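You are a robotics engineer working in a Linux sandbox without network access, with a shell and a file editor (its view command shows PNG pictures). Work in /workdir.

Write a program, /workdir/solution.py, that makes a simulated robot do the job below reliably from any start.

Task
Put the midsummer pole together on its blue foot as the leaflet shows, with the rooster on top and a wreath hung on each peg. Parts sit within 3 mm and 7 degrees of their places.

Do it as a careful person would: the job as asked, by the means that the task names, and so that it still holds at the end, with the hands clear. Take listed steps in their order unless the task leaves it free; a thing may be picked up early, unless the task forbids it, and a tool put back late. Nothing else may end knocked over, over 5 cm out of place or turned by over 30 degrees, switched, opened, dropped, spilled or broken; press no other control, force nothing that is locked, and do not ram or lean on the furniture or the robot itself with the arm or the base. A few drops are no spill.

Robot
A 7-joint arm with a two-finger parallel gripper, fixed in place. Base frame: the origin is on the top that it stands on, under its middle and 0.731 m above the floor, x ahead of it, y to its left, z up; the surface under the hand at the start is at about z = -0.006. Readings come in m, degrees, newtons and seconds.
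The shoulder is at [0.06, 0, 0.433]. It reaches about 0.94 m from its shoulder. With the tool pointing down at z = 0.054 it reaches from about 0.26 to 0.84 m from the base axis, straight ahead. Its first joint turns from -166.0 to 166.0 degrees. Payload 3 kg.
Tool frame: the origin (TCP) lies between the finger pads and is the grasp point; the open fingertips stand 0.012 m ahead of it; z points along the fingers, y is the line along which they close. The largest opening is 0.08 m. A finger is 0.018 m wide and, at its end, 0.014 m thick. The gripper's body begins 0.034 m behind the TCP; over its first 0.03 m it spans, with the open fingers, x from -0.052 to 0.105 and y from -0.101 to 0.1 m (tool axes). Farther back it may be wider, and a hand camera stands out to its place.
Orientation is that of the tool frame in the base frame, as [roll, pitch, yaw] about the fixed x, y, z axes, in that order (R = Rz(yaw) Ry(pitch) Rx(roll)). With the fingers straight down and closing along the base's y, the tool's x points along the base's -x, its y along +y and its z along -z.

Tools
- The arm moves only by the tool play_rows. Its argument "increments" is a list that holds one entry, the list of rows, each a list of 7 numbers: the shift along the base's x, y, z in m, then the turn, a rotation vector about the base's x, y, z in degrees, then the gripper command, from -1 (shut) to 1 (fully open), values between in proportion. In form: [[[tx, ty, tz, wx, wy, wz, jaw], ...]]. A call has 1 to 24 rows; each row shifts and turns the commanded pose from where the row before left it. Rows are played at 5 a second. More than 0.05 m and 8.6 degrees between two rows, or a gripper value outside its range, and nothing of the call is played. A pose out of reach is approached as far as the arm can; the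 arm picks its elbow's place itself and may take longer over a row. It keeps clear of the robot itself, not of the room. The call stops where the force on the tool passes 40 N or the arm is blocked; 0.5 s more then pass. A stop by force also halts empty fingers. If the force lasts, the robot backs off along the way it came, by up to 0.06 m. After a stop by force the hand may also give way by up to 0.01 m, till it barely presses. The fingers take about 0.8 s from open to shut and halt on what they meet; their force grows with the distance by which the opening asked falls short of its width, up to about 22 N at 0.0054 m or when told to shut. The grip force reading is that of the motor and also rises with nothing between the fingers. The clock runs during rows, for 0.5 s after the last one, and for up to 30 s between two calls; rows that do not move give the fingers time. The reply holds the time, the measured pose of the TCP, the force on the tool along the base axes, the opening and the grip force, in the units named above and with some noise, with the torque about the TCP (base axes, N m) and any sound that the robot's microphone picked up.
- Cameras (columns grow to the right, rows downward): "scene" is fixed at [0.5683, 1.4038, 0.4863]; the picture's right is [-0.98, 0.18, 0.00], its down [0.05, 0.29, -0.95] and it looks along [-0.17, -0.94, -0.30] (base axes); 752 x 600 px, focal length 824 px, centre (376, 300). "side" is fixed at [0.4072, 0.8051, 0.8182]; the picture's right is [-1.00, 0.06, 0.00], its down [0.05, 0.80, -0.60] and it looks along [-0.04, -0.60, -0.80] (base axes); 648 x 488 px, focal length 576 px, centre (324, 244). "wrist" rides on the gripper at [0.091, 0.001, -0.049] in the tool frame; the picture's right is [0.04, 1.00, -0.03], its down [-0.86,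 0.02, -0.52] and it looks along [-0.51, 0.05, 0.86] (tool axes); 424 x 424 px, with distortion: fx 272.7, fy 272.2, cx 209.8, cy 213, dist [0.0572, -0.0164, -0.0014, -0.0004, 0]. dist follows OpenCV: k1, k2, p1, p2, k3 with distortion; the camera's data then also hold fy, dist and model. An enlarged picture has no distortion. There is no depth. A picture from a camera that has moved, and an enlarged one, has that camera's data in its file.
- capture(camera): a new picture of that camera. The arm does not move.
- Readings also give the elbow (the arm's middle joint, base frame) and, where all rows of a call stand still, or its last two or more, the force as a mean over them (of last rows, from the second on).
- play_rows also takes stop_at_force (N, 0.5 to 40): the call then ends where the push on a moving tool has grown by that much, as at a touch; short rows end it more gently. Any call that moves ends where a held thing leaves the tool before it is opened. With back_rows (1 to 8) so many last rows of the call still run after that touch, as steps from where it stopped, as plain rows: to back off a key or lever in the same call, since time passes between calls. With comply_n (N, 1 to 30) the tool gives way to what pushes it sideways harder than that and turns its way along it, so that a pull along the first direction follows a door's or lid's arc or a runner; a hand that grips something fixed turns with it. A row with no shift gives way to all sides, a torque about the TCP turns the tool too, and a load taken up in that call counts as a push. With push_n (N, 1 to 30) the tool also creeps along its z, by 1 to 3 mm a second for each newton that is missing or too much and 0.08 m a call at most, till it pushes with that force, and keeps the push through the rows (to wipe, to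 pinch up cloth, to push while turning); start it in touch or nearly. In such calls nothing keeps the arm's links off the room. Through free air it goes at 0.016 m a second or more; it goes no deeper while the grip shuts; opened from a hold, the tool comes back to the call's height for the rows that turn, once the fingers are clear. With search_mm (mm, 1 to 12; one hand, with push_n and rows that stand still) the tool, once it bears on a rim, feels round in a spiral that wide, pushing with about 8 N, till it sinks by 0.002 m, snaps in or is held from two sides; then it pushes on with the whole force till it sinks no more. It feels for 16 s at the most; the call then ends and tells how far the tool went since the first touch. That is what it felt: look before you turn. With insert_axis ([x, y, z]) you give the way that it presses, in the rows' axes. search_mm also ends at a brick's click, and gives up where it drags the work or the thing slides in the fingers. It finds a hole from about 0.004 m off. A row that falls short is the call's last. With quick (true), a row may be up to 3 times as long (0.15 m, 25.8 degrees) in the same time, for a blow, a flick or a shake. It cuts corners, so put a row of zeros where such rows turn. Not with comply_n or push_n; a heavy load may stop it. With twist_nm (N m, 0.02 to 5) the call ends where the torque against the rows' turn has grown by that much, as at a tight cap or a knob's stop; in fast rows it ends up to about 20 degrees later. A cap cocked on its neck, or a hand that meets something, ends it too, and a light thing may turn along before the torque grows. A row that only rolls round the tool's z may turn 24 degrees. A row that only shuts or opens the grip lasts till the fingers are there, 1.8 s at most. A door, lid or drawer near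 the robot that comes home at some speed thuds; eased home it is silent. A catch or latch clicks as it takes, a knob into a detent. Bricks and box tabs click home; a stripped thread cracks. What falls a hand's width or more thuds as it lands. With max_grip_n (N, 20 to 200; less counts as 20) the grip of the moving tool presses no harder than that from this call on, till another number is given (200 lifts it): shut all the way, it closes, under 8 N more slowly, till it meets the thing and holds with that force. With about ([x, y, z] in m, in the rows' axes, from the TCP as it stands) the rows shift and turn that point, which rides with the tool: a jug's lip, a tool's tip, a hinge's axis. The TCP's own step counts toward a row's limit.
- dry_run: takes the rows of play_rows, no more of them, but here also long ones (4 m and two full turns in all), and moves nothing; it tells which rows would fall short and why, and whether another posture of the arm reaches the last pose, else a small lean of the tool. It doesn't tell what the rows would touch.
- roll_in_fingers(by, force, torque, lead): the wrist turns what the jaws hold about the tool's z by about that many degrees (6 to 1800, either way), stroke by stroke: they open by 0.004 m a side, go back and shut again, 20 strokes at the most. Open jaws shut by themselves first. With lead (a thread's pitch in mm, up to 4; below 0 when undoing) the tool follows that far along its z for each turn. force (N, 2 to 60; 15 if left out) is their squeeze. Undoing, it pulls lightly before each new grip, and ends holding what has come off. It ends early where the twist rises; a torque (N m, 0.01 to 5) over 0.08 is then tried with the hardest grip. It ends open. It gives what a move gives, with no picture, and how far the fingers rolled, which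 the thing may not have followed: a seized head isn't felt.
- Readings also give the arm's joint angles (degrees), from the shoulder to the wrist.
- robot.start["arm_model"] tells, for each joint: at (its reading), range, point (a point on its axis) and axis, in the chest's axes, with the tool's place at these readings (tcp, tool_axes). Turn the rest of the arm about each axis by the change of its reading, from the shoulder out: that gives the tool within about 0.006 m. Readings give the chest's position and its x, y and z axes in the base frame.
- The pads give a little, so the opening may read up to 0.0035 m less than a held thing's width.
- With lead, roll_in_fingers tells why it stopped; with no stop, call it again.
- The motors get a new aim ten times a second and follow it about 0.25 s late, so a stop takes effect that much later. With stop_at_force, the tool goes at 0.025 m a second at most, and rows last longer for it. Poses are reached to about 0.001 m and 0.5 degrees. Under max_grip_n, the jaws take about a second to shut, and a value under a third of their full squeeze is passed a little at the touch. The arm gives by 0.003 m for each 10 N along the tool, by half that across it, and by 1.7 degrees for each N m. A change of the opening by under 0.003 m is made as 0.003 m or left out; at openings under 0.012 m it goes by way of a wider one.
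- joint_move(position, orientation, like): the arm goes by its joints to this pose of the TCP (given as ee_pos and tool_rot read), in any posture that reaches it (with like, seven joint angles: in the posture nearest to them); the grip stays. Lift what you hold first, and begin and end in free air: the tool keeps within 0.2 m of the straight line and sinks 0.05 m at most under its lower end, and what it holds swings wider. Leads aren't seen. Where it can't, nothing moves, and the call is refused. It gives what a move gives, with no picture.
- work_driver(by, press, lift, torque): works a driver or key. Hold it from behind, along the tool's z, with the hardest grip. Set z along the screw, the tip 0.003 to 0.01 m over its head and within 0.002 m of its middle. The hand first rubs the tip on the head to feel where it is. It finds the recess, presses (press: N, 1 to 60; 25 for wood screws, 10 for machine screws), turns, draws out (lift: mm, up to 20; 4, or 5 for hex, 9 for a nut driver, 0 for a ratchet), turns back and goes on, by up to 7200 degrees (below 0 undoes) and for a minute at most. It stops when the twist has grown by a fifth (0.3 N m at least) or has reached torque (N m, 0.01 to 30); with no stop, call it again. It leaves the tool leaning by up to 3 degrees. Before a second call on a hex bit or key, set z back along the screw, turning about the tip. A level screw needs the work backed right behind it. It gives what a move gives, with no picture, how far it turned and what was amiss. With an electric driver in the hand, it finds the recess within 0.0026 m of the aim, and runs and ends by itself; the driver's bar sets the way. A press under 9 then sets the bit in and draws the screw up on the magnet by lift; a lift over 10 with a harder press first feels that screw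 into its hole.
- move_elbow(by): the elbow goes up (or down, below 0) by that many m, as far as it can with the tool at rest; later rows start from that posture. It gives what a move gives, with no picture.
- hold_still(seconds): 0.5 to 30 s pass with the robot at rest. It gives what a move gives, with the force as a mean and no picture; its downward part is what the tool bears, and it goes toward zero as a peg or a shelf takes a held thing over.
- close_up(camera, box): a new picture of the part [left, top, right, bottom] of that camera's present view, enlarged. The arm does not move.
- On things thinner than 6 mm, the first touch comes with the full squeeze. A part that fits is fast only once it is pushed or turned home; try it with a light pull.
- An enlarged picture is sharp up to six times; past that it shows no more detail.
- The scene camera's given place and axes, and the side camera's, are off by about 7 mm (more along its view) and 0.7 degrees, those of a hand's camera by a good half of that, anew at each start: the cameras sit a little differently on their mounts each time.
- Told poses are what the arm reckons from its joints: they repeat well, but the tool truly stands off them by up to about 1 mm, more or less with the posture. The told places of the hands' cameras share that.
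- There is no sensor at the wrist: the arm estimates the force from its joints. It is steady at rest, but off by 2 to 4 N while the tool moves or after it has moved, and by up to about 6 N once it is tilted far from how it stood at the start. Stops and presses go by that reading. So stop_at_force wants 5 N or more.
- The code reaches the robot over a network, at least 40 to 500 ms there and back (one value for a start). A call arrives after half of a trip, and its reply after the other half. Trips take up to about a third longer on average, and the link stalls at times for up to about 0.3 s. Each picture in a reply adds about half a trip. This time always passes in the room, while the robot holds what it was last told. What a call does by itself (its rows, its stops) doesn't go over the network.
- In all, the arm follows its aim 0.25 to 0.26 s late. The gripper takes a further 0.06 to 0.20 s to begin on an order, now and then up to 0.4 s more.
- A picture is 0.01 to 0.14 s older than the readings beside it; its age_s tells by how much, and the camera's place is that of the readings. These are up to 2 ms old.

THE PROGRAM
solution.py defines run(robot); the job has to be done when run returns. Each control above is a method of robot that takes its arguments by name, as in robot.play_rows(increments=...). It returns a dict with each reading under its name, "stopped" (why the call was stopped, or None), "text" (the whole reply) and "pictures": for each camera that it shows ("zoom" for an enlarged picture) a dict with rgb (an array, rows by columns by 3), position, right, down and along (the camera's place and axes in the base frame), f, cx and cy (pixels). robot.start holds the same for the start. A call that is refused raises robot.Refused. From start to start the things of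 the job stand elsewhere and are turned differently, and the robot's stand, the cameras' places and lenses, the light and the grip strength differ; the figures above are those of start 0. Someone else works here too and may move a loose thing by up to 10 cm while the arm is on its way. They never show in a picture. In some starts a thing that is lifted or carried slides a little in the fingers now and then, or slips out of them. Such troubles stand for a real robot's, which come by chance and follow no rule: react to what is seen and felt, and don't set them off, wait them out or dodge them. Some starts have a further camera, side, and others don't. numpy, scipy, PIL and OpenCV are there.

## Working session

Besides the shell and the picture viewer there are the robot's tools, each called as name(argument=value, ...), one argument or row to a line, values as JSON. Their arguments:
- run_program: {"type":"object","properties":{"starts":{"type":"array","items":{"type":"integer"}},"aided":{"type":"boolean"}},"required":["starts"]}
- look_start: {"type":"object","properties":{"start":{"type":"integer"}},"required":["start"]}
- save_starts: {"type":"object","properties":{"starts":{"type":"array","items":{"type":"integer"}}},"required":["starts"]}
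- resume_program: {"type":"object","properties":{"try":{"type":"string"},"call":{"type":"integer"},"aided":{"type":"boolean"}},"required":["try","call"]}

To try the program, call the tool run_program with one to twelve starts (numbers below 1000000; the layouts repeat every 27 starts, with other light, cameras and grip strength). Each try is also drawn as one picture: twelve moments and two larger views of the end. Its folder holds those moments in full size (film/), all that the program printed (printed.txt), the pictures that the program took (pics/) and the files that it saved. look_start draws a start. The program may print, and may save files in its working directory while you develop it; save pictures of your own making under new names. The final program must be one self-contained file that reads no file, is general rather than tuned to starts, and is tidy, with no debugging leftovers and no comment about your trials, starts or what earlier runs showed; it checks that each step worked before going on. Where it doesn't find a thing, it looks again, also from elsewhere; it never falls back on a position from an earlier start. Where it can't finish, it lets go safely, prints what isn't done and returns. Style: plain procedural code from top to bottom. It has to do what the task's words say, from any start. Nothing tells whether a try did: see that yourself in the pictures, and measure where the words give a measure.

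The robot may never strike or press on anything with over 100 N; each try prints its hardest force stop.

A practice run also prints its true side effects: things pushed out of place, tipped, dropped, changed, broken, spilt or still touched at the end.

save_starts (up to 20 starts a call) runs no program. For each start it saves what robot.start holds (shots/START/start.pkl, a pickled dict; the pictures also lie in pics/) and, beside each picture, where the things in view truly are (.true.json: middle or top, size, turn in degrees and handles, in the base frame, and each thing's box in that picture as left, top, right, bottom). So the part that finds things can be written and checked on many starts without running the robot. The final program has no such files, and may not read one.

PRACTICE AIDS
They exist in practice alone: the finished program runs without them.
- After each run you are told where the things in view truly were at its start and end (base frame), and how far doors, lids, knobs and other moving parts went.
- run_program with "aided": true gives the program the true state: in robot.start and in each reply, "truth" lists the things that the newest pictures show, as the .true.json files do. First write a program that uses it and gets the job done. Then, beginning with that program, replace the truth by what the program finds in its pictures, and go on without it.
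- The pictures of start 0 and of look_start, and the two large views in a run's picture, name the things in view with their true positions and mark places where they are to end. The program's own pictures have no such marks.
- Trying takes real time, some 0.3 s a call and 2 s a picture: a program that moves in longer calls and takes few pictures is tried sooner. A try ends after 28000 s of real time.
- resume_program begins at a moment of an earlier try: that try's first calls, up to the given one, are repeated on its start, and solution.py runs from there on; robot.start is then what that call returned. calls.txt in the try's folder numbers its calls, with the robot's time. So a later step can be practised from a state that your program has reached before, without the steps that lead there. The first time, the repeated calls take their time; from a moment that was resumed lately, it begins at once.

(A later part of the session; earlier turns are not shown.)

```bash
cd /workdir && cat src/c_arm.py src/d_look.py
```

```text
# ---------------------------------------------------------------- the arm: reach and clearance

SHOULDER = np.array([0.06, 0.0])
STAND = solid("plain", block((-205, 160), (-135, 230), (65, 103)))
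STAND_POINTS = np.array([(x, y, z) for x in np.linspace(-205, 160, 25) for y in np.linspace(-135, 230, 25)
                         for z in (65, 103)]) * MM
SAFE_HEIGHT = 0.33
FINGER = np.array([[(-9, 9), (0, 14.5), (-6, 12)], [(-9, 9), (5, 20), (-14, -6)], [(-11, 11), (8, 26), (-34, -14)]])
HAND = np.array([[(-21, 21), (-102, 102), (-105, -34)], [(-53, -20), (-20, 20), (-85, -43)],
                 [(72, 112), (-20, 20), (-88, -43)], [(20, 80), (-8, 8), (-100, -70)],
                 [(-46, 85), (-88, 105), (-148, -100)], [(-47, 47), (-47, 47), (-280, -148)]])
FINGERS = 2 * len(FINGER)


def hand_boxes(opening):
    """The hand as boxes (mm, tool frame), the fingers first."""
    finger = FINGER + np.array([[0], [opening / MM / 2], [0]])
    return np.vstack([finger, np.sort(finger * [[1], [-1], [1]]), HAND])


def box_distances(boxes, points):
    """The least distance (m) of each box to points that are given in the boxes' frame."""
    boxes, points = boxes.astype(np.float32), np.ascontiguousarray(points.T / MM, np.float32)
    x, y, z = (np.maximum(boxes[:, axis, :1] - points[axis], points[axis] - boxes[:, axis, 1:]) for axis in range(3))
    outside = np.sqrt(np.maximum(x, 0) ** 2 + np.maximum(y, 0) ** 2 + np.maximum(z, 0) ** 2)
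    return (outside + np.minimum(np.maximum(np.maximum(x, y), z), 0)).min(1, initial=100.0) * MM


def arm_chain(w, joints):
    """The tool's pose, and a point and the axis of each joint, at these joint angles."""
    model = w["robot"].start["arm_model"]
    pose, points, axes = frame(w["robot"].start["chest position"]), [], []
    for axis, point, change in zip(np.array(model["axis"]), model["point"], joints - model["at"]):
        points.append(carry(pose, point))
        axes.append(pose[:3, :3] @ axis)
        turn = frame(turn=axis * change)
        turn[:3, 3] = point - turn[:3, :3] @ point
        pose = pose @ turn
    tool = frame(model["tcp"])
    tool[:3, :3] = np.transpose(model["tool_axes"])
    return pose @ tool, np.array(points), np.array(axes)


def posture(w, pose, caution=1.0):
    """Joint angles with the elbow up that reach a pose, or None; caution scales what is kept in reserve."""
    limits = np.array(w["robot"].start["arm_model"]["range"])
    wrist = carry(pose, (0, 0, -0.21))[:2] - SHOULDER
    if np.linalg.norm(wrist) < 0.205 + 0.03 * caution:
        return None
    azimuth = np.degrees(np.arctan2(wrist[1], wrist[0]))
    heading = np.degrees(np.arctan2(pose[0, 1] + pose[1, 0], pose[0, 0] - pose[1, 1]))
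    middle = limits[6].mean()
    joints = np.array([azimuth, 20, 0, 135, 0, 25, (azimuth - heading - middle) % 360 - 180 + middle])
    freedom = np.array([1, 1, 0.1, 1, 1, 1, 1])
    for _ in range(25):
        tool, points, axes = arm_chain(w, joints)
        error = np.r_[pose[:3, 3] - tool[:3, 3], 0.3 * np.radians(turn_between(tool, pose))]
        if np.linalg.norm(error) < 3e-4:
            spare = np.minimum(joints - limits[:, 0], limits[:, 1] - joints)
            return joints if np.all(spare > caution * np.array([8, 8, 8, 3, 8, 6, 10])) and joints[3] > 15 + 20 * caution else None
        slopes = np.vstack([np.cross(axes, tool[:3, 3] - points).T, 0.3 * axes.T]) * freedom
        change = np.degrees(freedom * (slopes.T @ np.linalg.solve(slopes @ slopes.T + 1e-4 * np.eye(6), error)))
        joints = joints + change * min(1, 25 / np.abs(change).max())
    return None


def obstacles(w, but=None):
    """Points on everything known that the hand must not touch."""
    return np.vstack([STAND_POINTS, w["leaflet"], w["tray"], w["touched"], *[
        skin_of(name, pose) for name, pose in w["poses"].items() if name not in (but, w["held"])]])


def hand_gaps(tool, opening, points):
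    """The room left by the points round the fingers, and round the rest of the hand."""
    gaps = box_distances(hand_boxes(opening), carry(inverse(tool), points))
    return gaps[:FINGERS].min(), gaps[FINGERS:].min()


def hand_corners(tool):
    return carry(tool, HAND[:, range(3), list(product((0, 1), repeat=3))].reshape(-1, 3) * MM)


def hand_heights(tools, opening):
    """How high the lowest corner of each of the hand's boxes is, at one pose of the tool or many."""
    return (hand_boxes(opening) * MM * tools[..., None, 2, :3, None]).min(-1).sum(-1) + tools[..., None, 2, 3]


def forearm_gap(w, joints, points):
    """The room left by the points round the wrist and forearm, taken as a row of balls."""
    _, places, axes = arm_chain(w, joints)
    wrist, back, aside = places[5], -axes[4], axes[5]
    balls = [(wrist, 0.058), (wrist + 0.04 * aside, 0.058), (wrist + 0.08 * aside, 0.056),
             (wrist + 0.09 * aside + 0.07 * back, 0.04), (wrist + 0.08 * aside + 0.13 * back, 0.04),
             (wrist + 0.05 * aside + 0.18 * back, 0.056), (wrist + 0.23 * back, 0.065)]
    return min(np.linalg.norm(points - middle, axis=1).min() - radius for middle, radius in balls)


def off_strip(w, points):
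    """How far points lie beside the middle of the strip where the parts are."""
    a, b = w["strip"]
    along = np.clip((points[:, :2] - a) @ (b - a) / ((b - a) @ (b - a) + 1e-9), 0, 1)
    return np.linalg.norm(points[:, :2] - a - along[:, None] * (b - a), axis=1)


def overreach(w, tool):
    """How deep the hand dips into the unchecked room beside that strip."""
    points = hand_corners(tool)
    return max(0.0, (np.minimum(3.5 * (off_strip(w, points) - 0.15), 0.29) - (points[:, 2] - w["ground"])).max())


def room(w, tool, joints, points):
    """The least room round the hand, the forearm and what is held."""
    gap = min(*hand_gaps(tool, w["reading"]["width"], points), forearm_gap(w, joints, points),
              hand_heights(tool, w["reading"]["width"]).min() - w["ground"] - 0.015)
    if w["held"]:
        pose, shape = tool @ w["grip"], SKIN[kind_of(w["held"])]
        bounds = np.c_[shape.min(0), shape.max(0)][None] / MM
        gap = min(gap, box_distances(bounds, carry(inverse(pose), points))[0],
                  carry(pose, shape)[:, 2].min() - w["ground"] - 0.015)
    return gap


# ---------------------------------------------------------------- moving

class Trouble(Exception):
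    """A step did not work out."""


class FootMoved(Trouble):
    """The foot was not seen where it stood before."""


def pose_read(reading):
    pose = frame(reading["ee_pos"])
    pose[:3, :3] = Rotation.from_euler("xyz", reading["tool_rot"], degrees=True).as_matrix()
    return pose


def tool_pose(w):
    return pose_read(w["reading"])


def note(w, reading):
    """Keep the newest readings, and notice when the held part is gone."""
    w["reading"] = reading
    if w["held"] and reading["width"] < 0.5 * w["held width"]:
        name, w["held"] = w["held"], None
        del w["poses"][name]
        glide(w, above(w, tool_pose(w), tool_pose(w)[2, 3] + 0.05), 0.01)
        raise Trouble(f"the {name} slipped out of the fingers")


def play(w, steps, **options):
    """Play rows of shift and turn with the present grip; returns why they stopped, if they did."""
    rows = [[*map(float, step), w["opening"] / 0.04 - 1] for step in steps]
    for first in range(0, len(rows), 24):
        note(w, w["robot"].play_rows(increments=[rows[first:first + 24]], **options))
        if w["reading"]["stopped"]:
            break
    return w["reading"]["stopped"]


def rows_between(start, goal, stride):
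    whole = np.r_[goal[:3, 3] - start[:3, 3], turn_between(start, goal)]
    count = int(max(np.linalg.norm(whole[:3]) / stride, np.linalg.norm(whole[3:]) / 6)) + 1
    return [whole / count] * count


def glide(w, goal, stride=0.015, **options):
    """Move the tool straight to a pose."""
    return play(w, rows_between(tool_pose(w), goal, stride) + [np.zeros(6)], **options)


def set_opening(w, opening):
    w["opening"] = float(np.clip(opening, 0, 0.08))
    play(w, np.zeros((2, 6)))


def above(w, pose, height):
    """A reachable pose at that height over the given one, shifted or rolled if need be."""
    outward = np.r_[pose[:2, 3] - SHOULDER, 0]
    for shift, roll in product((0, 0.03, -0.03, 0.06, -0.06, 0.1, -0.1, 0.15, 0.2), (0, 25, -25)):
        way = outward / np.linalg.norm(outward) * shift + UP * max(0, height - pose[2, 3])
        high = frame(way) @ pose @ about("z", roll)
        if posture(w, high) is not None:
            return high
    return pose


def leg_is_clear(w, leg, points, ends, margin):
    """Whether the arm keeps a margin between two postures; near its tight ends less will do."""
    steps = int((np.abs(leg[1] - leg[0]) / (2, 2, 3, 2, 6, 6, 8)).max()) + 3
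    for joints in np.linspace(*leg, steps)[1:]:
        tool = arm_chain(w, joints)[0]
        wanted = min(margin, *[gap - 0.004 + 0.1 * apart(tool, pose)[0] for pose, gap, _ in ends])
        if room(w, tool, joints, points) < wanted or overreach(w, tool) > max(dip for _, _, dip in ends) + 0.03:
            return False
    return True


def route_to(w, goal):
    """Poses and postures that lead to a pose over whatever stands in the way; none if there is no way."""
    points = thinned(obstacles(w), 6 * MM)
    stops = [(tool_pose(w), np.array(w["reading"]["joint angles"], float)), (goal, posture(w, goal, 0.2))]
    if stops[1][1] is None:
        return []
    ends = [(pose, room(w, pose, joints, points), overreach(w, pose)) for pose, joints in stops]
    if leg_is_clear(w, (stops[0][1], stops[1][1]), points, ends, 0.03):
        return stops[1:]
    trees, chance = [[[stop]] for stop in stops], w["chance"]
    for turn, height, side in product(range(30), (0.14, 0.22, SAFE_HEIGHT, SAFE_HEIGHT + 0.1, 0, 0.09), (0, 1)):
        path = trees[side][chance.integers(len(trees[side])) if turn % 2 else 0]
        (pose, joints), margin = path[-1], max(0.008, 0.03 - 0.003 * turn)
        x, y, angle = chance.normal(0, (0.04, 0.04, 20)) * (turn > 0)
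        via = above(w, frame((x, y, 0)) @ turned(pose, pose[:3, 3], UP * angle), height)
        path = path + [(via, posture(w, via))]
        if path[-1][1] is not None and leg_is_clear(w, (joints, path[-1][1]), points, ends, margin):
            trees[side].append(path)
            for other in trees[1 - side][:6]:
                if leg_is_clear(w, (path[-1][1], other[-1][1]), points, ends, margin):
                    return other[1:] + path[::-1] if side else path[1:] + other[::-1]
    return []


def travel(w, goal, wary=False):
    """Go to a pose by the joints, in steps so short that the arm keeps to the checked way."""
    route = route_to(w, goal)
    if not route:
        raise Trouble("there is no clear way")
    for pose, end in route:
        start = np.array(w["reading"]["joint angles"], float)
        steps = int((np.abs(end - start) / (18, 18, 20, 18, 30, 30, 40)).max()) + 1
        stops = [(arm_chain(w, joints)[0], joints) for joints in np.linspace(start, end, steps + 1)[1:-1]]
        for tool, joints in stops + [(pose, end)]:
            if wary and overreach(w, tool) > 0.02:
                feel_way(w, tool)
            swing(w, tool, joints)


def feel_way(w, goal):
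    """Go slowly into unchecked room; at a touch, back off and mark the hand's outer side as taken."""
    start = tool_pose(w)
    if play(w, np.repeat(rows_between(start, goal, 0.01), 2, axis=0) / 2, stop_at_force=9):
        corners = hand_corners(tool_pose(w))
        aside = off_strip(w, corners)
        w["touched"] = np.vstack([w["touched"], *[corners[aside > aside.max() - 0.03] + UP * rise
                                                  for rise in np.arange(-0.1, 0.05, 0.02)]])
        glide(w, start)
        raise Trouble("the hand touched something beside the board")


def swing(w, pose, joints):
    if np.abs(joints - w["reading"]["joint angles"]).max() < 8 and np.all(apart(tool_pose(w), pose) < np.array([MM, 1])):
        return
    angles = Rotation.from_matrix(pose[:3, :3]).as_euler("xyz", degrees=True)
    try:
        note(w, w["robot"].joint_move(position=pose[:3, 3].tolist(), orientation=angles.tolist(), like=joints.tolist()))
    except w["robot"].Refused:
        glide(w, pose, 0.025)
    if w["reading"]["stopped"] or apart(tool_pose(w), pose)[0] > 0.01:
        raise Trouble(f"a move fell short ({w['reading']['stopped']})")


# ---------------------------------------------------------------- looking

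def told_pose(picture):
    pose = frame(picture["position"])
    pose[:3, :3] = Rotation.from_matrix(np.c_[picture["right"], picture["down"], picture["along"]]).as_matrix()
    return pose


def take_view(w, camera, points=None, margin=0.006):
    """A picture without distortion: of all that the camera sees, or enlarged round some points."""
    first = w["robot"].start["pictures"][camera]
    size = np.array(first["rgb"].shape[1::-1])
    low, high = np.zeros(2), size
    if points is not None:
        told = tool_pose(w) @ w["mount"] if camera == "wrist" else told_pose(first)
        local = carry(inverse(told @ w["fixes"][camera]), points)
        flat = np.clip(local[:, :2] / np.maximum(local[:, 2:], 0.01), -1, 1)
        flat *= 1 + first.get("dist", [0])[0] * (flat ** 2).sum(1, keepdims=True)
        spots = np.clip(flat * first["f"] + (first["cx"], first["cy"]), 0, size)
        extent = np.ptp(spots, axis=0) + 2 * margin * first["f"] / max(np.median(local[:, 2]), 0.05)
        half = size * np.clip((extent / size).max(), 1 / 6, 1) / 2
        middle = np.clip((spots.min(0) + spots.max(0)) / 2, half, size - half)
        low, high = middle - half, middle + half
    picture = w["robot"].close_up(camera=camera, box=[int(round(v)) for v in (*low, *high)])["pictures"]["zoom"]
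    told = told_pose(picture)
    return {"camera": camera, "rgb": np.asarray(picture["rgb"]), "f": picture["f"], "told": told,
            "centre": np.array([picture["cx"], picture["cy"]]) - 0.5, "clock": w["reading"]["clock"],
            "tool": told @ inverse(w["mount"]) if camera == "wrist" else tool_pose(w),
            "hand": [solid("plain", block(*box)) for box in hand_boxes(w["reading"]["width"])
                     [:FINGERS if camera == "wrist" else None]]}


def eye(w, view):
    """The pose that takes base coordinates to those of the view's camera."""
    return inverse(view["told"] @ w["fixes"][view["camera"]])


def with_others(w, view, name):
    """The view, with everything that may hide the named part."""
    bodies = [(view["hand"], view["tool"]), ([STAND], np.eye(4))]
    for other, pose in w["poses"].items():
        if other != name:
            bodies.append((SOLIDS[kind_of(other)], view["tool"] @ w["grip"] if other == w["held"] else pose))
    return {**view, "kind": kind_of(name), "others": [(solids, eye(w, view) @ pose) for solids, pose in bodies]}


def unhidden(bodies, points):
    """Which points are in plain sight of a camera at the origin."""
    clear = np.ones(len(points), bool)
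    for solids, pose in bodies:
        origin, rays = inverse(pose)[:3, 3], points @ pose[:3, :3]
        for piece in solids:
            if piece["planes"] is not None:
                clear &= ray_entry(piece, origin, rays) > 0.99
    return clear


def measure(w, name, pose, views, spread, reaches=(4, 2, 1, 1)):
    """Refine a part's pose on the views; returns it and how well it fits each of them.

    spread is how far it may shift (mm) and turn (degrees) along the axes of the base.
    The arm's readings are slightly off in each posture, so older views may shift a little.
    """
    pivot = frame(middle_of(name, pose))
    rest = inverse(pivot) @ pose
    older = sorted({view["clock"] for view in views})[:-1]
    views = [{**with_others(w, view, name), "pivot": eye(w, view) @ pivot} for view in views]

    def placed(x, view):
        seen = view["pivot"] @ frame(x[:3] * MM, x[3:6]) @ rest
        if view["clock"] in older:
            seen[:3, 3] += x[6:].reshape(-1, 3)[older.index(view["clock"])] * MM
        return seen

    x, shares = fit_outline(views, placed, [*spread, *[0.4] * 3 * len(older)], reaches)
    return pivot @ frame(x[:3] * MM, x[3:6]) @ rest, shares


def pointing(heading, tilt):
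    """The hand turned downward, with its camera toward the heading and raised by the tilt."""
    return about("z", heading) @ about("x", 180) @ about("y", tilt)


def aimed(w, spot, heading, tilt, distance):
    """The tool's pose at which the hand's camera has the spot in view from that distance."""
    tool = pointing(heading, tilt)
    return frame(spot - carry(tool @ w["mount"], np.array([0, -0.15, 1]) * distance)) @ tool


def go_and_face(w, name, target, distance, avoid=()):
    """Take the hand's camera to where it sees the target points, and not as in the given views."""
    points, middle, here = thinned(obstacles(w), 6 * MM), target.mean(0), np.array(w["reading"]["joint angles"])
    bodies = [([STAND], np.eye(4))] + [(SOLIDS[kind_of(other)], pose) for other, pose in w["poses"].items()
                                      if other not in (name, w["held"])]
    found = []
    for farther in (0, 0.05, 0.11, 0.18):
        for heading, tilt in product(range(0, 360, 30), (0, -15, 20, 40)):
            tool = aimed(w, middle, heading, tilt, distance + farther)
            joints = posture(w, tool) if tool[2, 3] > w["ground"] + 0.095 else None
            if joints is None or room(w, tool, joints, points) < 0.025:
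                continue
            camera = inverse(tool @ w["mount"])
            seen = unhidden([(solids, camera @ pose) for solids, pose in bodies],
                            carry(camera, target[::len(target) // 12 + 1])).mean()
            repeated = sum(max(0, 1 - np.linalg.norm(camera[2, :3] - eye(w, view)[2, :3]) / 0.6) for view in avoid)
            found.append((np.abs(joints - here).max() / 150 + abs(tilt) / 25 + 15 * farther + 8 * (1 - seen)
                          + 60 * overreach(w, tool) + 5 * repeated, tool))
        if found and min(cost for cost, _ in found) < 1.5 + 15 * farther:
            break
    for _, tool in sorted(found, key=lambda entry: entry[0])[:4]:
        if route_to(w, tool):
            return travel(w, tool)
    raise Trouble("there is no place to look from")


# ---------------------------------------------------------------- finding the parts

COLOUR = {"foot": BLUE, "rooster": GOLD}
CELL = 1.5 * MM


def coloured_spots(w, colour, views, centre, radius):
    """Places on the desk where the views show something of that colour."""
    ticks = np.arange(-radius, radius, 0.004)
    grid = np.stack(np.meshgrid(centre[0] + ticks, centre[1] + ticks), axis=-1)
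    best = np.zeros(grid.shape[:2], np.float32)
    grain, heights = (8, [0.018]) if colour == BLUE else (2, [0.008, 0.028, 0.05])
    for height in heights:
        points = np.dstack([grid, np.full(best.shape, w["ground"] + height)])
        total, count = np.zeros_like(best), np.zeros_like(best)
        for view in views:
            spots = pixels(view, carry(eye(w, view), points)).astype(np.float32)
            total += cv2.remap(colour_maps(view["rgb"])[..., colour], spots, None, cv2.INTER_LINEAR)
            count += in_picture(view, spots)
        agreed = (total / np.maximum(count, min(2, len(views)))) ** 2
        best = np.maximum(best, cv2.GaussianBlur(agreed, (0, 0), grain) - 0.7 * cv2.GaussianBlur(agreed, (0, 0), 5 * grain))
    best = cv2.GaussianBlur(best, (0, 0), 0.75 * grain)
    reach = np.linalg.norm(grid - SHOULDER, axis=2)
    peaks = (best == cv2.dilate(best, np.ones((11, 11)))) & (best > 0.03) & (reach > 0.12) & (reach < 0.88)
    return grid[peaks][np.argsort(-best[peaks])][:30]


def coloured_core(kind):
    """The pieces of a part that have its telling colour, and their middle."""
    pieces = [piece["points"] for piece in SOLIDS[kind] if PAINTS[piece["paint"]][0] == COLOUR.get(kind, GREEN)]
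    return pieces, np.vstack(pieces).mean(0)


def match_near(w, kind, turns, spot, views):
    """The resting pose near a spot whose silhouette stands out best in the part's colour."""
    colour, (pieces, core) = COLOUR.get(kind, GREEN), coloured_core(kind)
    half = int(np.linalg.norm(np.vstack(pieces) - core, axis=1).max() * 1.15 / CELL) + 5
    shifts = np.array(list(product(np.arange(-20, 21) * CELL, np.arange(-20, 21) * CELL, [0])))
    height = w["ground"] + carry(turns[0], core)[2] - skin_of(kind, turns[0])[:, 2].min()
    middle, patches = np.r_[spot, height], []
    for view in views:
        camera = eye(w, view)
        local = carry(camera, middle)
        if in_picture(view, pixels(view, local)) and unhidden(
                [(view["hand"], camera @ view["tool"]), ([STAND], camera)], local[None])[0]:
            scale, origin = local[2] / view["f"] / CELL, pixels(view, local)
            warp = np.c_[np.eye(2) * scale, half + 30 - origin * scale]
            patch = cv2.warpAffine(cv2.GaussianBlur(view["rgb"], (0, 0), 0.35 / scale), warp, (2 * half + 61,) * 2)
            lookup = np.round((pixels(view, carry(camera, middle + shifts)) - origin) * scale).astype(int)
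            patches.append((view, camera, scale, origin, colour_maps(patch)[..., colour], np.clip(lookup + 30, 0, 60)))
    best = (0.0, np.eye(4))
    for turn in turns if patches else []:
        pose, scores = frame(middle - carry(turn, core)) @ turn, []
        for view, camera, scale, origin, patch, lookup in patches:
            mask = np.zeros((2 * half + 1,) * 2, np.float32)
            for points in pieces:
                spots = (pixels(view, carry(camera @ pose, points)) - origin) * scale + half
                cv2.fillConvexPoly(mask, cv2.convexHull(np.round(spots * 16).astype(np.int32)), 1, cv2.LINE_8, 4)
            rim = cv2.dilate(mask, np.ones((7, 7))) - mask
            pattern = mask / max(mask.sum(), 1) - rim / max(rim.sum(), 1)
            scores.append(cv2.matchTemplate(patch, pattern, cv2.TM_CCORR)[lookup[:, 1], lookup[:, 0]])
        scores = np.sum(scores, axis=0) / max(len(scores), min(2, len(views)))
        if scores.max() > best[0]:
            best = (scores.max(), frame(shifts[scores.argmax()]) @ pose)
    return best


def candidates(w, kind, views, spots, rests):
    """Likely poses of a kind of part near the spots, with their scores, the best first."""
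    found = []
    for spot, (tilt, period) in product(spots, rests):
        stride = 90 if period == 90 and kind != "foot" else 10 if kind == "crossbar" else 15
        turns = [about("z", angle) @ tilt for angle in range(0, 180 if kind == "crossbar" else period, stride)]
        score, pose = match_near(w, kind, turns, spot, views)
        if score > 0.15:
            turns = [about("z", angle) @ frame(-pose[:3, 3]) @ pose for angle in (-8, -4, 0, 4, 8)]
            found.append(match_near(w, kind, turns, carry(pose, coloured_core(kind)[1])[:2], views))
    return sorted(found, key=lambda entry: -entry[0])
```

```bash
cd /workdir && cat src/e_survey.py src/f_plan.py
```

```text
def look_down(w, spot, heading, tilt):
    """A wide picture of the desk round a spot; the heading counts from the arm's direction."""
    azimuth = np.degrees(np.arctan2(*(spot - SHOULDER)[::-1]))
    travel(w, above(w, aimed(w, np.r_[spot, w["ground"] + 0.015], azimuth + heading, tilt, 0.35), 0.24))
    return take_view(w, "wrist")


def likely_feet(w, views, centre=SHOULDER, radius=0.85):
    """Poses at which the views seem to show the foot, with their scores, the best first."""
    found = []
    for score, pose in candidates(w, "foot", views, coloured_spots(w, BLUE, views, centre, radius), RESTS["foot"])[:5]:
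        pose, shares = measure(w, "foot", pose, views, (10, 10, 3, 0.1, 0.1, 8), (8, 5, 3, 3))
        found.append((score * shares.max(), pose))
    return sorted(found, key=lambda entry: -entry[0])


def find_foot(w):
    """Look with the hand's camera where the fixed one hints at the foot, then all round."""
    hints = [pose[:2, 3] for _, pose in likely_feet(w, [take_view(w, "scene")])[:2]]
    round_about = [SHOULDER + about("z", angle)[:2, 0] * 0.45 for angle in (0, 40, 80, -40, -80)]
    for spot in hints + round_about:
        w["strip"] = (spot, spot)
        try:
            found = likely_feet(w, [look_down(w, spot, 180, 5)])
        except Trouble:
            continue
        if found and found[0][0] > 0.35:
            w["poses"]["foot"] = found[0][1]
            return
    raise Trouble("the foot was not found")


def calibrate(w, views):
    """Fit the foot's pose, and how the hand's camera truly sits, to views from several sides."""
    foot = w["poses"]["foot"]
    views = [{**with_others(w, view, "foot"), "number": number} for number, view in enumerate(views)]

    def placed(x, view):
        slack = frame(x[10:].reshape(-1, 3)[view["number"]] * MM)
        return inverse(view["told"] @ frame(x[4:7] * MM, x[7:10])) @ slack @ foot @ frame(x[:3] * MM, UP * x[3])

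    spread = [10, 10, 10, 5, 3, 3, 5, 0.5, 0.5, 0.5] + [0.2] * 3 * len(views)
    x, shares = fit_outline(views, placed, spread, (20, 12, 8, 4, 2, 1, 1))
    if len(views) < 3 or shares.min() < 0.45:
        raise Trouble("the pictures of the foot disagree")
    w["fixes"]["wrist"] = frame(x[4:7] * MM, x[7:10])
    w["poses"]["foot"] = foot @ frame(x[:3] * MM, UP * x[3])
    w["ground"] = w["poses"]["foot"][2, 3]


def align_scene(w):
    """Correct the fixed camera's pose by where it sees the foot."""
    foot = w["poses"]["foot"]
    view = with_others(w, take_view(w, "scene", skin_of("foot", foot), 0.04), "foot")
    x, shares = fit_outline([view], lambda x, view: inverse(frame(x[:3] * MM, x[3:])) @ eye(w, view) @ foot,
                            (7, 7, 12, 0.7, 0.7, 0.7), (35, 25, 15, 8, 4, 2, 1.5, 1.5))
    w["fixes"]["scene"] = frame(x[:3] * MM, x[3:])
    w["cameras"] = ["scene", "wrist"] if shares[0] > 0.4 else ["wrist"]


def desk_map(w, views, height):
    """The desk round the foot as if seen from straight above, and the place of each pixel."""
    ticks = np.arange(-230, 231) * 0.002
    places = np.dstack(np.meshgrid(ticks, ticks, height)) + w["poses"]["foot"][:3, 3]
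    layers, count = [], 0
    for view in views:
        local = carry(eye(w, view), places)
        spots = pixels(view, local).astype(np.float32)
        seen = in_picture(view, spots)
        seen[seen] = unhidden([(view["hand"], eye(w, view) @ view["tool"])], local[seen])
        layers.append(np.where(seen[..., None], cv2.remap(view["rgb"], spots, None, cv2.INTER_LINEAR), 255))
        count = count + seen
    picture = np.take_along_axis(np.sort(layers, axis=0), count[None, ..., None] // 2, axis=0)[0]
    picture[count == 0] = np.median(picture[count > 0], axis=0)
    return picture.astype(np.float32), places


def find_board(w, views):
    """The rectangle round the foot that stands out most from the desk."""
    picture = cv2.resize(desk_map(w, views, 0)[0], (231, 231), interpolation=cv2.INTER_AREA)
    sizes = [tuple(int(half / 0.004) * 2 + 1 + grown for half in BOARD_HALF) for grown in (-6, 0, 6)]
    best = 0
    for angle in range(180):
        turned = cv2.warpAffine(picture, cv2.getRotationMatrix2D((115, 115), angle, 1), (231, 231))
        sums = [cv2.boxFilter(turned, -1, size, normalize=False)[85:146, 65:166] for size in sizes]
        inside, outside = np.diff(sums, axis=0) / np.diff(np.prod(sizes, axis=1))[:, None, None, None]
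        contrast = np.linalg.norm(inside - outside, axis=2)
        if contrast.max() > best:
            best, (row, column) = contrast.max(), np.unravel_index(contrast.argmax(), contrast.shape)
            w["board"] = frame(w["poses"]["foot"][:3, 3]) @ about("z", angle) @ at(4 * (column - 50), 4 * (row - 30), 0)
    w["strip"] = carry(w["board"], [(-0.27, 0, 0), (0.27, 0, 0)])[:, :2]


def inside_board(w, points):
    """How far points lie inside the board's edge."""
    return (BOARD_HALF - np.abs(carry(inverse(w["board"]), points)[..., :2])).min(-1)


def find_leaflet(w, views):
    """Mark the leaflet, which leans back from the brightest long edge beside the board."""
    picture, places = desk_map(w, views, -BOARD_THICKNESS)
    whiteness = cv2.GaussianBlur(picture.min(2), (0, 0), 3)
    band = np.array(list(product(range(-200, 201, 20), (-30, -10, 10, 30), [0]))) * MM

    def contrast(pose):
        column, row = np.clip((carry(pose, band) - places[0, 0])[:, :2] / 0.002, 0, len(picture) - 1).astype(int).T
        return whiteness[row, column] @ np.sign(band[:, 1])

    edge = max((w["board"] @ about("z", side) @ at(x, y, 0) @ about("z", angle) for side, x, y, angle
                in product((0, 180), range(-140, 141, 20), range(160, 341, 10), range(-15, 16, 3))), key=contrast)
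    w["leaflet"] = carry(edge, [(x, z / 2, z) for x in np.linspace(-0.23, 0.23, 24) for z in np.linspace(0, 0.27, 16)])


def find_clutter(w, views):
    """Mark the low fittings of the board, and the tray beside it, as things to keep off."""
    picture, places = desk_map(w, views, 0.014)
    sharp = np.linalg.norm(cv2.morphologyEx(picture, cv2.MORPH_GRADIENT, np.ones((3, 3))), axis=2) > 75
    spots = places[sharp & (inside_board(w, places) > 0.015)]
    parts = cKDTree(np.vstack([skin_of(name, pose)[:, :2] for name, pose in w["poses"].items()]))
    spots = spots[parts.query(spots[:, :2])[0] > 0.012]
    w["fittings"] = np.vstack([spots + UP * rise for rise in (-0.006, 0.006)])
    picture, places = desk_map(w, views, 0.04)
    blue = cv2.morphologyEx(colour_maps(picture)[..., BLUE], cv2.MORPH_OPEN, np.ones((9, 9))) > 0.7
    w["tray"] = places[::4, ::4][(blue & (inside_board(w, places) < -0.015))[::4, ::4]]


def has_fallen(w, name):
    """Whether a loose part, or its twin, has been in the hand before."""
    return any(kind_of(other) == kind_of(name) and other not in w["stack"] for other in w["picked"])


def recognise(w, views):
    """Find in wide views the parts that are not yet on the foot; tells whether all are there."""
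    order = ("crossbar", "pole", "spire", "first wreath", "second wreath", "garland", "rooster")
    loose = sorted([name for name in order if name not in w["stack"]], key=lambda name: has_fallen(w, name))
    w["poses"] = {name: w["poses"][name] for name in w["stack"]}
    spots = {colour: coloured_spots(w, colour, views, w["board"][:2, 3], 0.48) for colour in (GREEN, GOLD)}
    for least, upright in ((0.55, True), (0.3, True), (0.3, False), (0.18, False)):
        for name in [name for name in loose if name not in w["poses"]]:
            kind = kind_of(name)
            taken = cKDTree(np.vstack([skin_of(other, pose) for other, pose in w["poses"].items()]))
            free = [spot for spot in spots[COLOUR.get(kind, GREEN)] if inside_board(w, np.r_[spot, 0]) > -0.2
                    and taken.query(np.r_[spot, w["ground"] + 0.01])[0] > 0.012][:12]
            rests = RESTS[kind][:1 if upright and not has_fallen(w, name) else None]
            for score, pose in candidates(w, kind, views, free, rests)[:3]:
                if score > least and np.mean(taken.query(skin_of(name, pose))[0] < 0.003) < 0.1:
                    w["poses"][name] = pose
                    break
    return all(name in w["poses"] for name in loose)


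def move_stack(w, motion):
    for name in w["stack"]:
        w["poses"][name] = motion @ w["poses"][name]


def follow_foot(w, views):
    """If the foot has been moved, move with it all that stands on it."""
    old = w["poses"]["foot"]
    for score, pose in likely_feet(w, views, old[:2, 3], 0.18)[:1]:
        new = min(pose @ QUARTERS, key=lambda pose: apart(pose, old)[1])
        if score > 0.2 and np.any(apart(new, old) > np.array([0.004, 3])):
            move_stack(w, new @ inverse(old))


def take_stock(w, views=()):
    """Look over the board for the loose parts, and round about it if one is missing."""
    views = list(views)
    for stations in ([(-190, 0), (190, 0)], [(0, 0), (-260, 100), (-260, -100), (260, -100), (260, 100)]):
        for x, y in stations:
            taken = []
            for _ in range(3 if y == 0 else 2):
                try:
                    go_and_face(w, None, carry(w["board"], [(x * MM, y * MM, 0.02)]), 0.33, taken)
                except Trouble:
                    break
                taken.append(take_view(w, "wrist"))
            views += taken
        follow_foot(w, views)
        if not w["cameras"]:
            find_board(w, views)
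            find_leaflet(w, views)
        if recognise(w, views):
            break
    find_clutter(w, views)


def get_bearings(w):
    """Find the foot, the board and the parts, and correct the poses of the cameras."""
    w["poses"] = {}
    glide(w, above(w, tool_pose(w), SAFE_HEIGHT), 0.03)
    find_foot(w)
    foot, wide, close = w["poses"]["foot"], [], []
    for heading, tilt in ((90, 25), (180, 40), (180, 5), (270, 25), (355, 5)):
        try:
            wide.append(look_down(w, foot[:2, 3], heading, tilt))
        except Trouble:
            continue
        close.append(take_view(w, "wrist", skin_of("foot", foot), 0.022))
    calibrate(w, close)
    find_board(w, wide)
    take_stock(w, wide)
    points, near = skin_of("foot", w["poses"]["foot"]), []
    for _ in range(4):
        go_and_face(w, "foot", points, 0.17, near)
        near.append(take_view(w, "wrist", points))
    calibrate(w, close + near)
    glide(w, above(w, tool_pose(w), 0.2), 0.03)
    align_scene(w)


# ---------------------------------------------------------------- choosing grips

# Where a part may be gripped: a frame whose y is the line of closing, the width (mm), a reluctance.
GRIPS = {
    "pole": [(at(0, 0, 143), 8.5, 0)] + [(about("z", angle) @ at(0, 0, z), width, 4) for angle in (0, 30, 60)
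                                        for z, width in ((112, 12), (88, 12), (60, 18))],
    "garland": [(about("z", angle) @ at(0, 0, 4.5), 55, 0) for angle in range(0, 90, 18)],
    "crossbar": [(at(x, 0, 10), 18, abs(x) / 10) for x in (0, -20, 20, -36, 36)]
    + [(at(x, 0, 7.5) @ about("x", 90), 15, 4) for x in (-45, -22, 22, 45)],
    "spire": [(about("z", angle) @ at(0, 0, 36), 12, 0) for angle in (0, 30, 60)] + [(at(0, 0, 14), 18, 0)],
    "rooster": [(at(0, 0, 24), 12, 0), (at(10, 0, 32), 12, 2), (at(-12, 0, 31), 12, 2),
                (at(0, 0, 8) @ about("z", 90), 12, 4)],
    "wreath": [(at(22.1, 0, 0) @ about("x", 90), 9, 0), (at(22.1, 0, 0) @ about("z", 90), 9, 16), (np.eye(4), 53, 2)],
}
# Where on the pads the part may lie, and a reluctance.
BITES = [(at(0, 0, 4), 0), (at(0, 0, 8.5), 1), (at(-6, 0, 9.5), 2)]
AWKWARD = 45  # the highest cost of a grip that is still tried


def released(width):
    """The opening at which a part of that width is let go."""
    return width + (0.014 if width > 0.04 else 0.007)


def holds_of(kind):
    """The poses of the tool, in a part's frame, at which only the pads touch it: at the grip, and once lifted.

    The two differ where a wreath is pinched askew, for it then swings flat between the pads.
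    """
    holds = []
    for (place, width, reluctance), (bite, extra), angle, flip in product(GRIPS[kind], BITES, range(0, 360, 15), (0, 180)):
        approach = about("y", angle) @ about("z", flip) @ inverse(bite)
        for skew in (0, -20, 20) if place is GRIPS["wreath"][0][0] else (0,):
            hold = place @ about("z", skew) @ approach
            fingers, body = hand_gaps(hold, width * MM, SKIN[kind])
            if fingers > -1.2 * MM and body > 4 * MM:
                holds.append((hold, place @ approach, width * MM, reluctance + extra + 0.4 * abs(skew)))
    return holds


HOLDS = {kind: holds_of(kind) for kind in GRIPS}


def seat_of(w, name):
    """The frame of the place where a part belongs."""
    parent, place, _ = SEATS[name]
    return w["poses"][parent] @ place


def way_in(name):
    """The part's poses, in the frame of its seat, from just clear of it to where it is let go."""
    depth = SEATS[name][2]
    stages = [(0, 0, depth + 5), (0, 0, depth / 2), (0, 0, 0)] if depth else [(0, -23, 7), (0, 0, 7), (0, 0, 1.5)]
    return [at(*stage) @ RESTS[kind_of(name)][0][0] for stage in stages]


def clear_of_seat(name):
    return (at(0, 0, 15) if SEATS[name][2] else at(0, -15, 0)) @ way_in(name)[0]


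def strain(w, stages, points, dread):
    """How awkward it is for the hand to pass through these poses and openings; infinite if it can't."""
    cost = 0
    for tool, opening in stages:
        fingers, body = hand_gaps(tool, opening, points)
        if fingers < 0.8 * MM or body < 3 * MM:
            return np.inf
        cost = max(cost, dread * max(0, 1 - fingers / 0.0065, 1 - body / 0.015) ** 2)
    postures = [posture(w, tool) for tool, _ in (stages[0], stages[-2], stages[-1])]
    if any(joints is None for joints in postures) or np.ptp(postures, axis=0).max() > 45:
        return np.inf
    gap = min(forearm_gap(w, joints, points) for joints in postures)
    failed = sum(max(0, 1 - np.dot(apart(stages[0][0], tried), (25, 1 / 60))) for tried in w["failed grips"])
    return np.inf if gap < 0.004 else cost + max(0, 5 * (1 - gap / 0.02)) + 15 * failed


def lean_cost(tool):
    return 5 * (1 + tool[2, 2]) + 3 * abs(tool[2, 1])


def cheapest(options, full_cost, limit):
    """The best of (rough cost, tool) options under a limit; the full cost adds to the rough one."""
    best = (np.inf, None)
    for rough, tool in options:
        if rough >= min(best[0], limit):
            break
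        best = min(best, (rough + full_cost(tool), tool), key=lambda entry: entry[0])
    return best


def ways_to_take(w, name, hold, width, floor):
    tools = w["poses"][name] @ ALIKE[kind_of(name)] @ hold
    heights = hand_heights(tools, width) - floor
    fit = (tools[:, 2, 2] < -0.45) & (heights[:, :FINGERS].min(1) > 0.4 * MM) & (heights[:, FINGERS:].min(1) > 6 * MM)
    return sorted([(lean_cost(tool), tool) for tool in tools[fit]], key=lambda entry: entry[0])


def ways_to_put(w, name, hold):
    scene = np.array(w["robot"].start["pictures"]["scene"]["along"])
    tools = seat_of(w, name) @ way_in(name)[-1] @ ALIKE[kind_of(name)] @ hold
    options = [(lean_cost(tool) + 0.5 * abs(tool[:3, 0] @ scene), tool) for tool in tools if tool[2, 2] < 0.1]
    return sorted(options, key=lambda entry: entry[0])


def opening_for(tool, width, points):
    """How wide to open for a grip: less so where a neighbour stands close."""
    return width + np.clip(hand_gaps(tool, width, points)[0], 0.006, 0.014)


def strain_of_taking(w, tool, width, points):
    opening = opening_for(tool, width, points)
    crowded = np.clip(0.5 - min(hand_gaps(tool, opening, w["fittings"])) / 0.008, 0, 1)
    stages = [(frame(UP * rise) @ tool, opening) for rise in (0, 0.025, 0.05)]
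    return 10 * crowded + 50 * overreach(w, tool) + strain(w, stages, points, 6)


def strain_of_putting(w, name, tool, width, points):
    if min(hand_gaps(tool, released(width), points[:300])) < 0 \
            or hand_heights(tool, width).min() < w["ground"] + 0.025:
        return np.inf
    seat, way = seat_of(w, name), way_in(name)
    leaving = [(tool @ at(0, 0, -back), released(width)) for back in (0, 20, 45)]
    coming = [(seat @ stage @ inverse(seat @ way[-1]) @ tool, width) for stage in (way[1], way[0], clear_of_seat(name))]
    return 30 * overreach(w, tool) + strain(w, [*leaving[:2], *coming, leaving[2]], points, 20)


def nearest_first(points, pose):
    distances = np.linalg.norm(points - pose[:3, 3], axis=1)
    return points[np.argsort(distances)][:np.sum(distances < 0.33)]


def plan_grip(w, name, limit=AWKWARD):
    """The handiest grip with which a part can be both taken and put on."""
    here, there = (nearest_first(obstacles(w, but=name), pose) for pose in (w["poses"][name], seat_of(w, name)))
    floor, rough = skin_of(name, w["poses"][name])[:, 2].min(), []
    for hold, lifted, width, reluctance in HOLDS[kind_of(name)]:
        taking = ways_to_take(w, name, hold, width, floor)
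        putting = ways_to_put(w, name, lifted) if taking else []
        if putting:
            rough.append((reluctance + taking[0][0] + putting[0][0], reluctance, width, inverse(lifted) @ hold, taking, putting))
    best = {"cost": np.inf}
    for bound, reluctance, width, swivel, taking, putting in sorted(rough, key=lambda entry: entry[0]):
        if bound >= limit:
            break
        put_cost, put = cheapest(putting, lambda tool: strain_of_putting(w, name, tool, width, there),
                                 limit - reluctance - taking[0][0])
        take_cost, take = cheapest(taking, lambda tool: strain_of_taking(w, tool, width, here),
                                   limit - reluctance - put_cost)
        if reluctance + take_cost + put_cost < limit:
            limit = reluctance + take_cost + put_cost
            best = {"cost": limit, "take": take, "put": put, "width": width, "swivel": swivel}
    return best


def plan_regrip(w, name):
    """The handiest hold, and its width, on a part that is on its seat."""
    seat, pose = seat_of(w, name) @ way_in(name)[-1], w["poses"][name]
    points = nearest_first(obstacles(w, but=name), seat)
    options = sorted([(reluctance + lean, (inverse(seat) @ tool, width)) for _, hold, width, reluctance in HOLDS[kind_of(name)]
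                      for lean, tool in ways_to_put(w, name, hold)], key=lambda entry: entry[0])

    def full_cost(grip):
        stages = [(pose @ grip[0] @ at(0, 0, -back), grip[1] + 0.01) for back in (0, 20, 45)]
        return strain_of_putting(w, name, seat @ grip[0], grip[1], points) + strain(w, stages, points, 6)

    cost, grip = cheapest(options, full_cost, np.inf)
    if cost == np.inf:
        raise Trouble(f"there is no way to grip the {name} again")
    return grip


def pinches(name, pose):
    """Rough grips that would lift a part, however it may turn between the pads, and their costs."""
    points, places = skin_of(name, pose), np.unique([place[:3, 3] for place, _, _ in GRIPS[kind_of(name)]], axis=0)
    places = np.vstack(around(places, 6)) if kind_of(name) == "wreath" else places
    for place, heading, tilt, roll in product(carry(pose, thinned(places, 0.008)), range(0, 360, 15), (0, -25, 25, 50), (0, -20, 20)):
        tool = frame(place) @ pointing(heading, tilt) @ about("x", roll) @ at(0, 0, -4)
        local = carry(inverse(tool), points)
        between = local[(np.abs(local[:, 0]) < 0.011) & (local[:, 2] < 0.014) & (np.abs(local[:, 1]) < 0.032), 1]
        if len(between) and np.ptp(between) < 0.06:
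            tool = tool @ frame((0, (between.min() + between.max()) / 2, 0))
            rise = max(0, points[:, 2].min() + MM - hand_heights(tool, np.ptp(between) + 0.014).min())
            if rise < 6 * MM:
                yield lean_cost(tool) + 400 * np.ptp(between), frame(UP * rise) @ tool, np.ptp(between)


def free_spots(w, points):
    """The roomiest place within easy reach on each half of the board."""
    taken = cKDTree(np.vstack([points, w["fittings"]])[:, :2])
    for side in (-1, 1):
        spots = carry(w["board"], np.array(list(product(range(60, 241, 20), range(-70, 71, 20), [0]))) * side * MM)
        yield spots[np.min([4 * taken.query(spots[:, :2])[0], np.linalg.norm(spots - w["poses"]["foot"][:3, 3], axis=1),
                            0.38 - np.abs(np.linalg.norm(spots[:, :2] - SHOULDER, axis=1) - 0.5)], axis=0).argmax()]


def plan_shift(w, name):
    """A pinch with which a part can be set down on a free spot, turned so that it can be put on from there."""
    pose, points = w["poses"][name], thinned(obstacles(w, but=name), 4 * MM)
    base = np.r_[middle_of(name, pose)[:2], skin_of(name, pose)[:, 2].min()]
    options = sorted([(cost + strain_of_taking(w, tool, width, points), (tool, width))
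                      for cost, tool, width in pinches(name, pose)], key=lambda entry: entry[0])[:40]
    best = {"cost": np.inf}
    for spot, angle in product(free_spots(w, points), range(0, 360, 30)):
        shift = frame(spot, UP * angle) @ frame(-base)
        cost, grip = cheapest(options, lambda grip: strain_of_taking(w, shift @ grip[0], grip[1], points), best["cost"])
        if cost < best["cost"]:
            cost += plan_grip({**w, "poses": {**w["poses"], name: shift @ pose}}, name, min(best["cost"] - cost, AWKWARD))["cost"]
            if cost < best["cost"]:
                best = {"cost": cost, "take": grip[0], "width": grip[1], "shift": shift}
    return best


def rehearse(w, limit):
    """How awkward the steps would be that depend on which way the pegs face."""
    w, total = {**w, "poses": dict(w["poses"])}, 0
    for name in SEATS:
        if name in w["poses"] and name not in w["stack"]:
            total += min(plan_grip(w, name, min(limit - total, AWKWARD))["cost"], 2 * AWKWARD)
        w["poses"][name] = seat_of(w, name) @ way_in(name)[-1]
    return total


def choose_facing(w):
    """The foot's four sides are alike: let the pegs face the one that is handiest to work at."""
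    foot, least = w["poses"]["foot"], np.inf
    for pose in sorted(foot @ QUARTERS, key=lambda pose: -pose[:2, 1] @ (foot[:2, 3] - SHOULDER)):
        cost = rehearse({**w, "poses": {**w["poses"], "foot": pose}}, least)
        if cost < least:
            least = cost
            move_stack(w, pose @ inverse(w["poses"]["foot"]))
```

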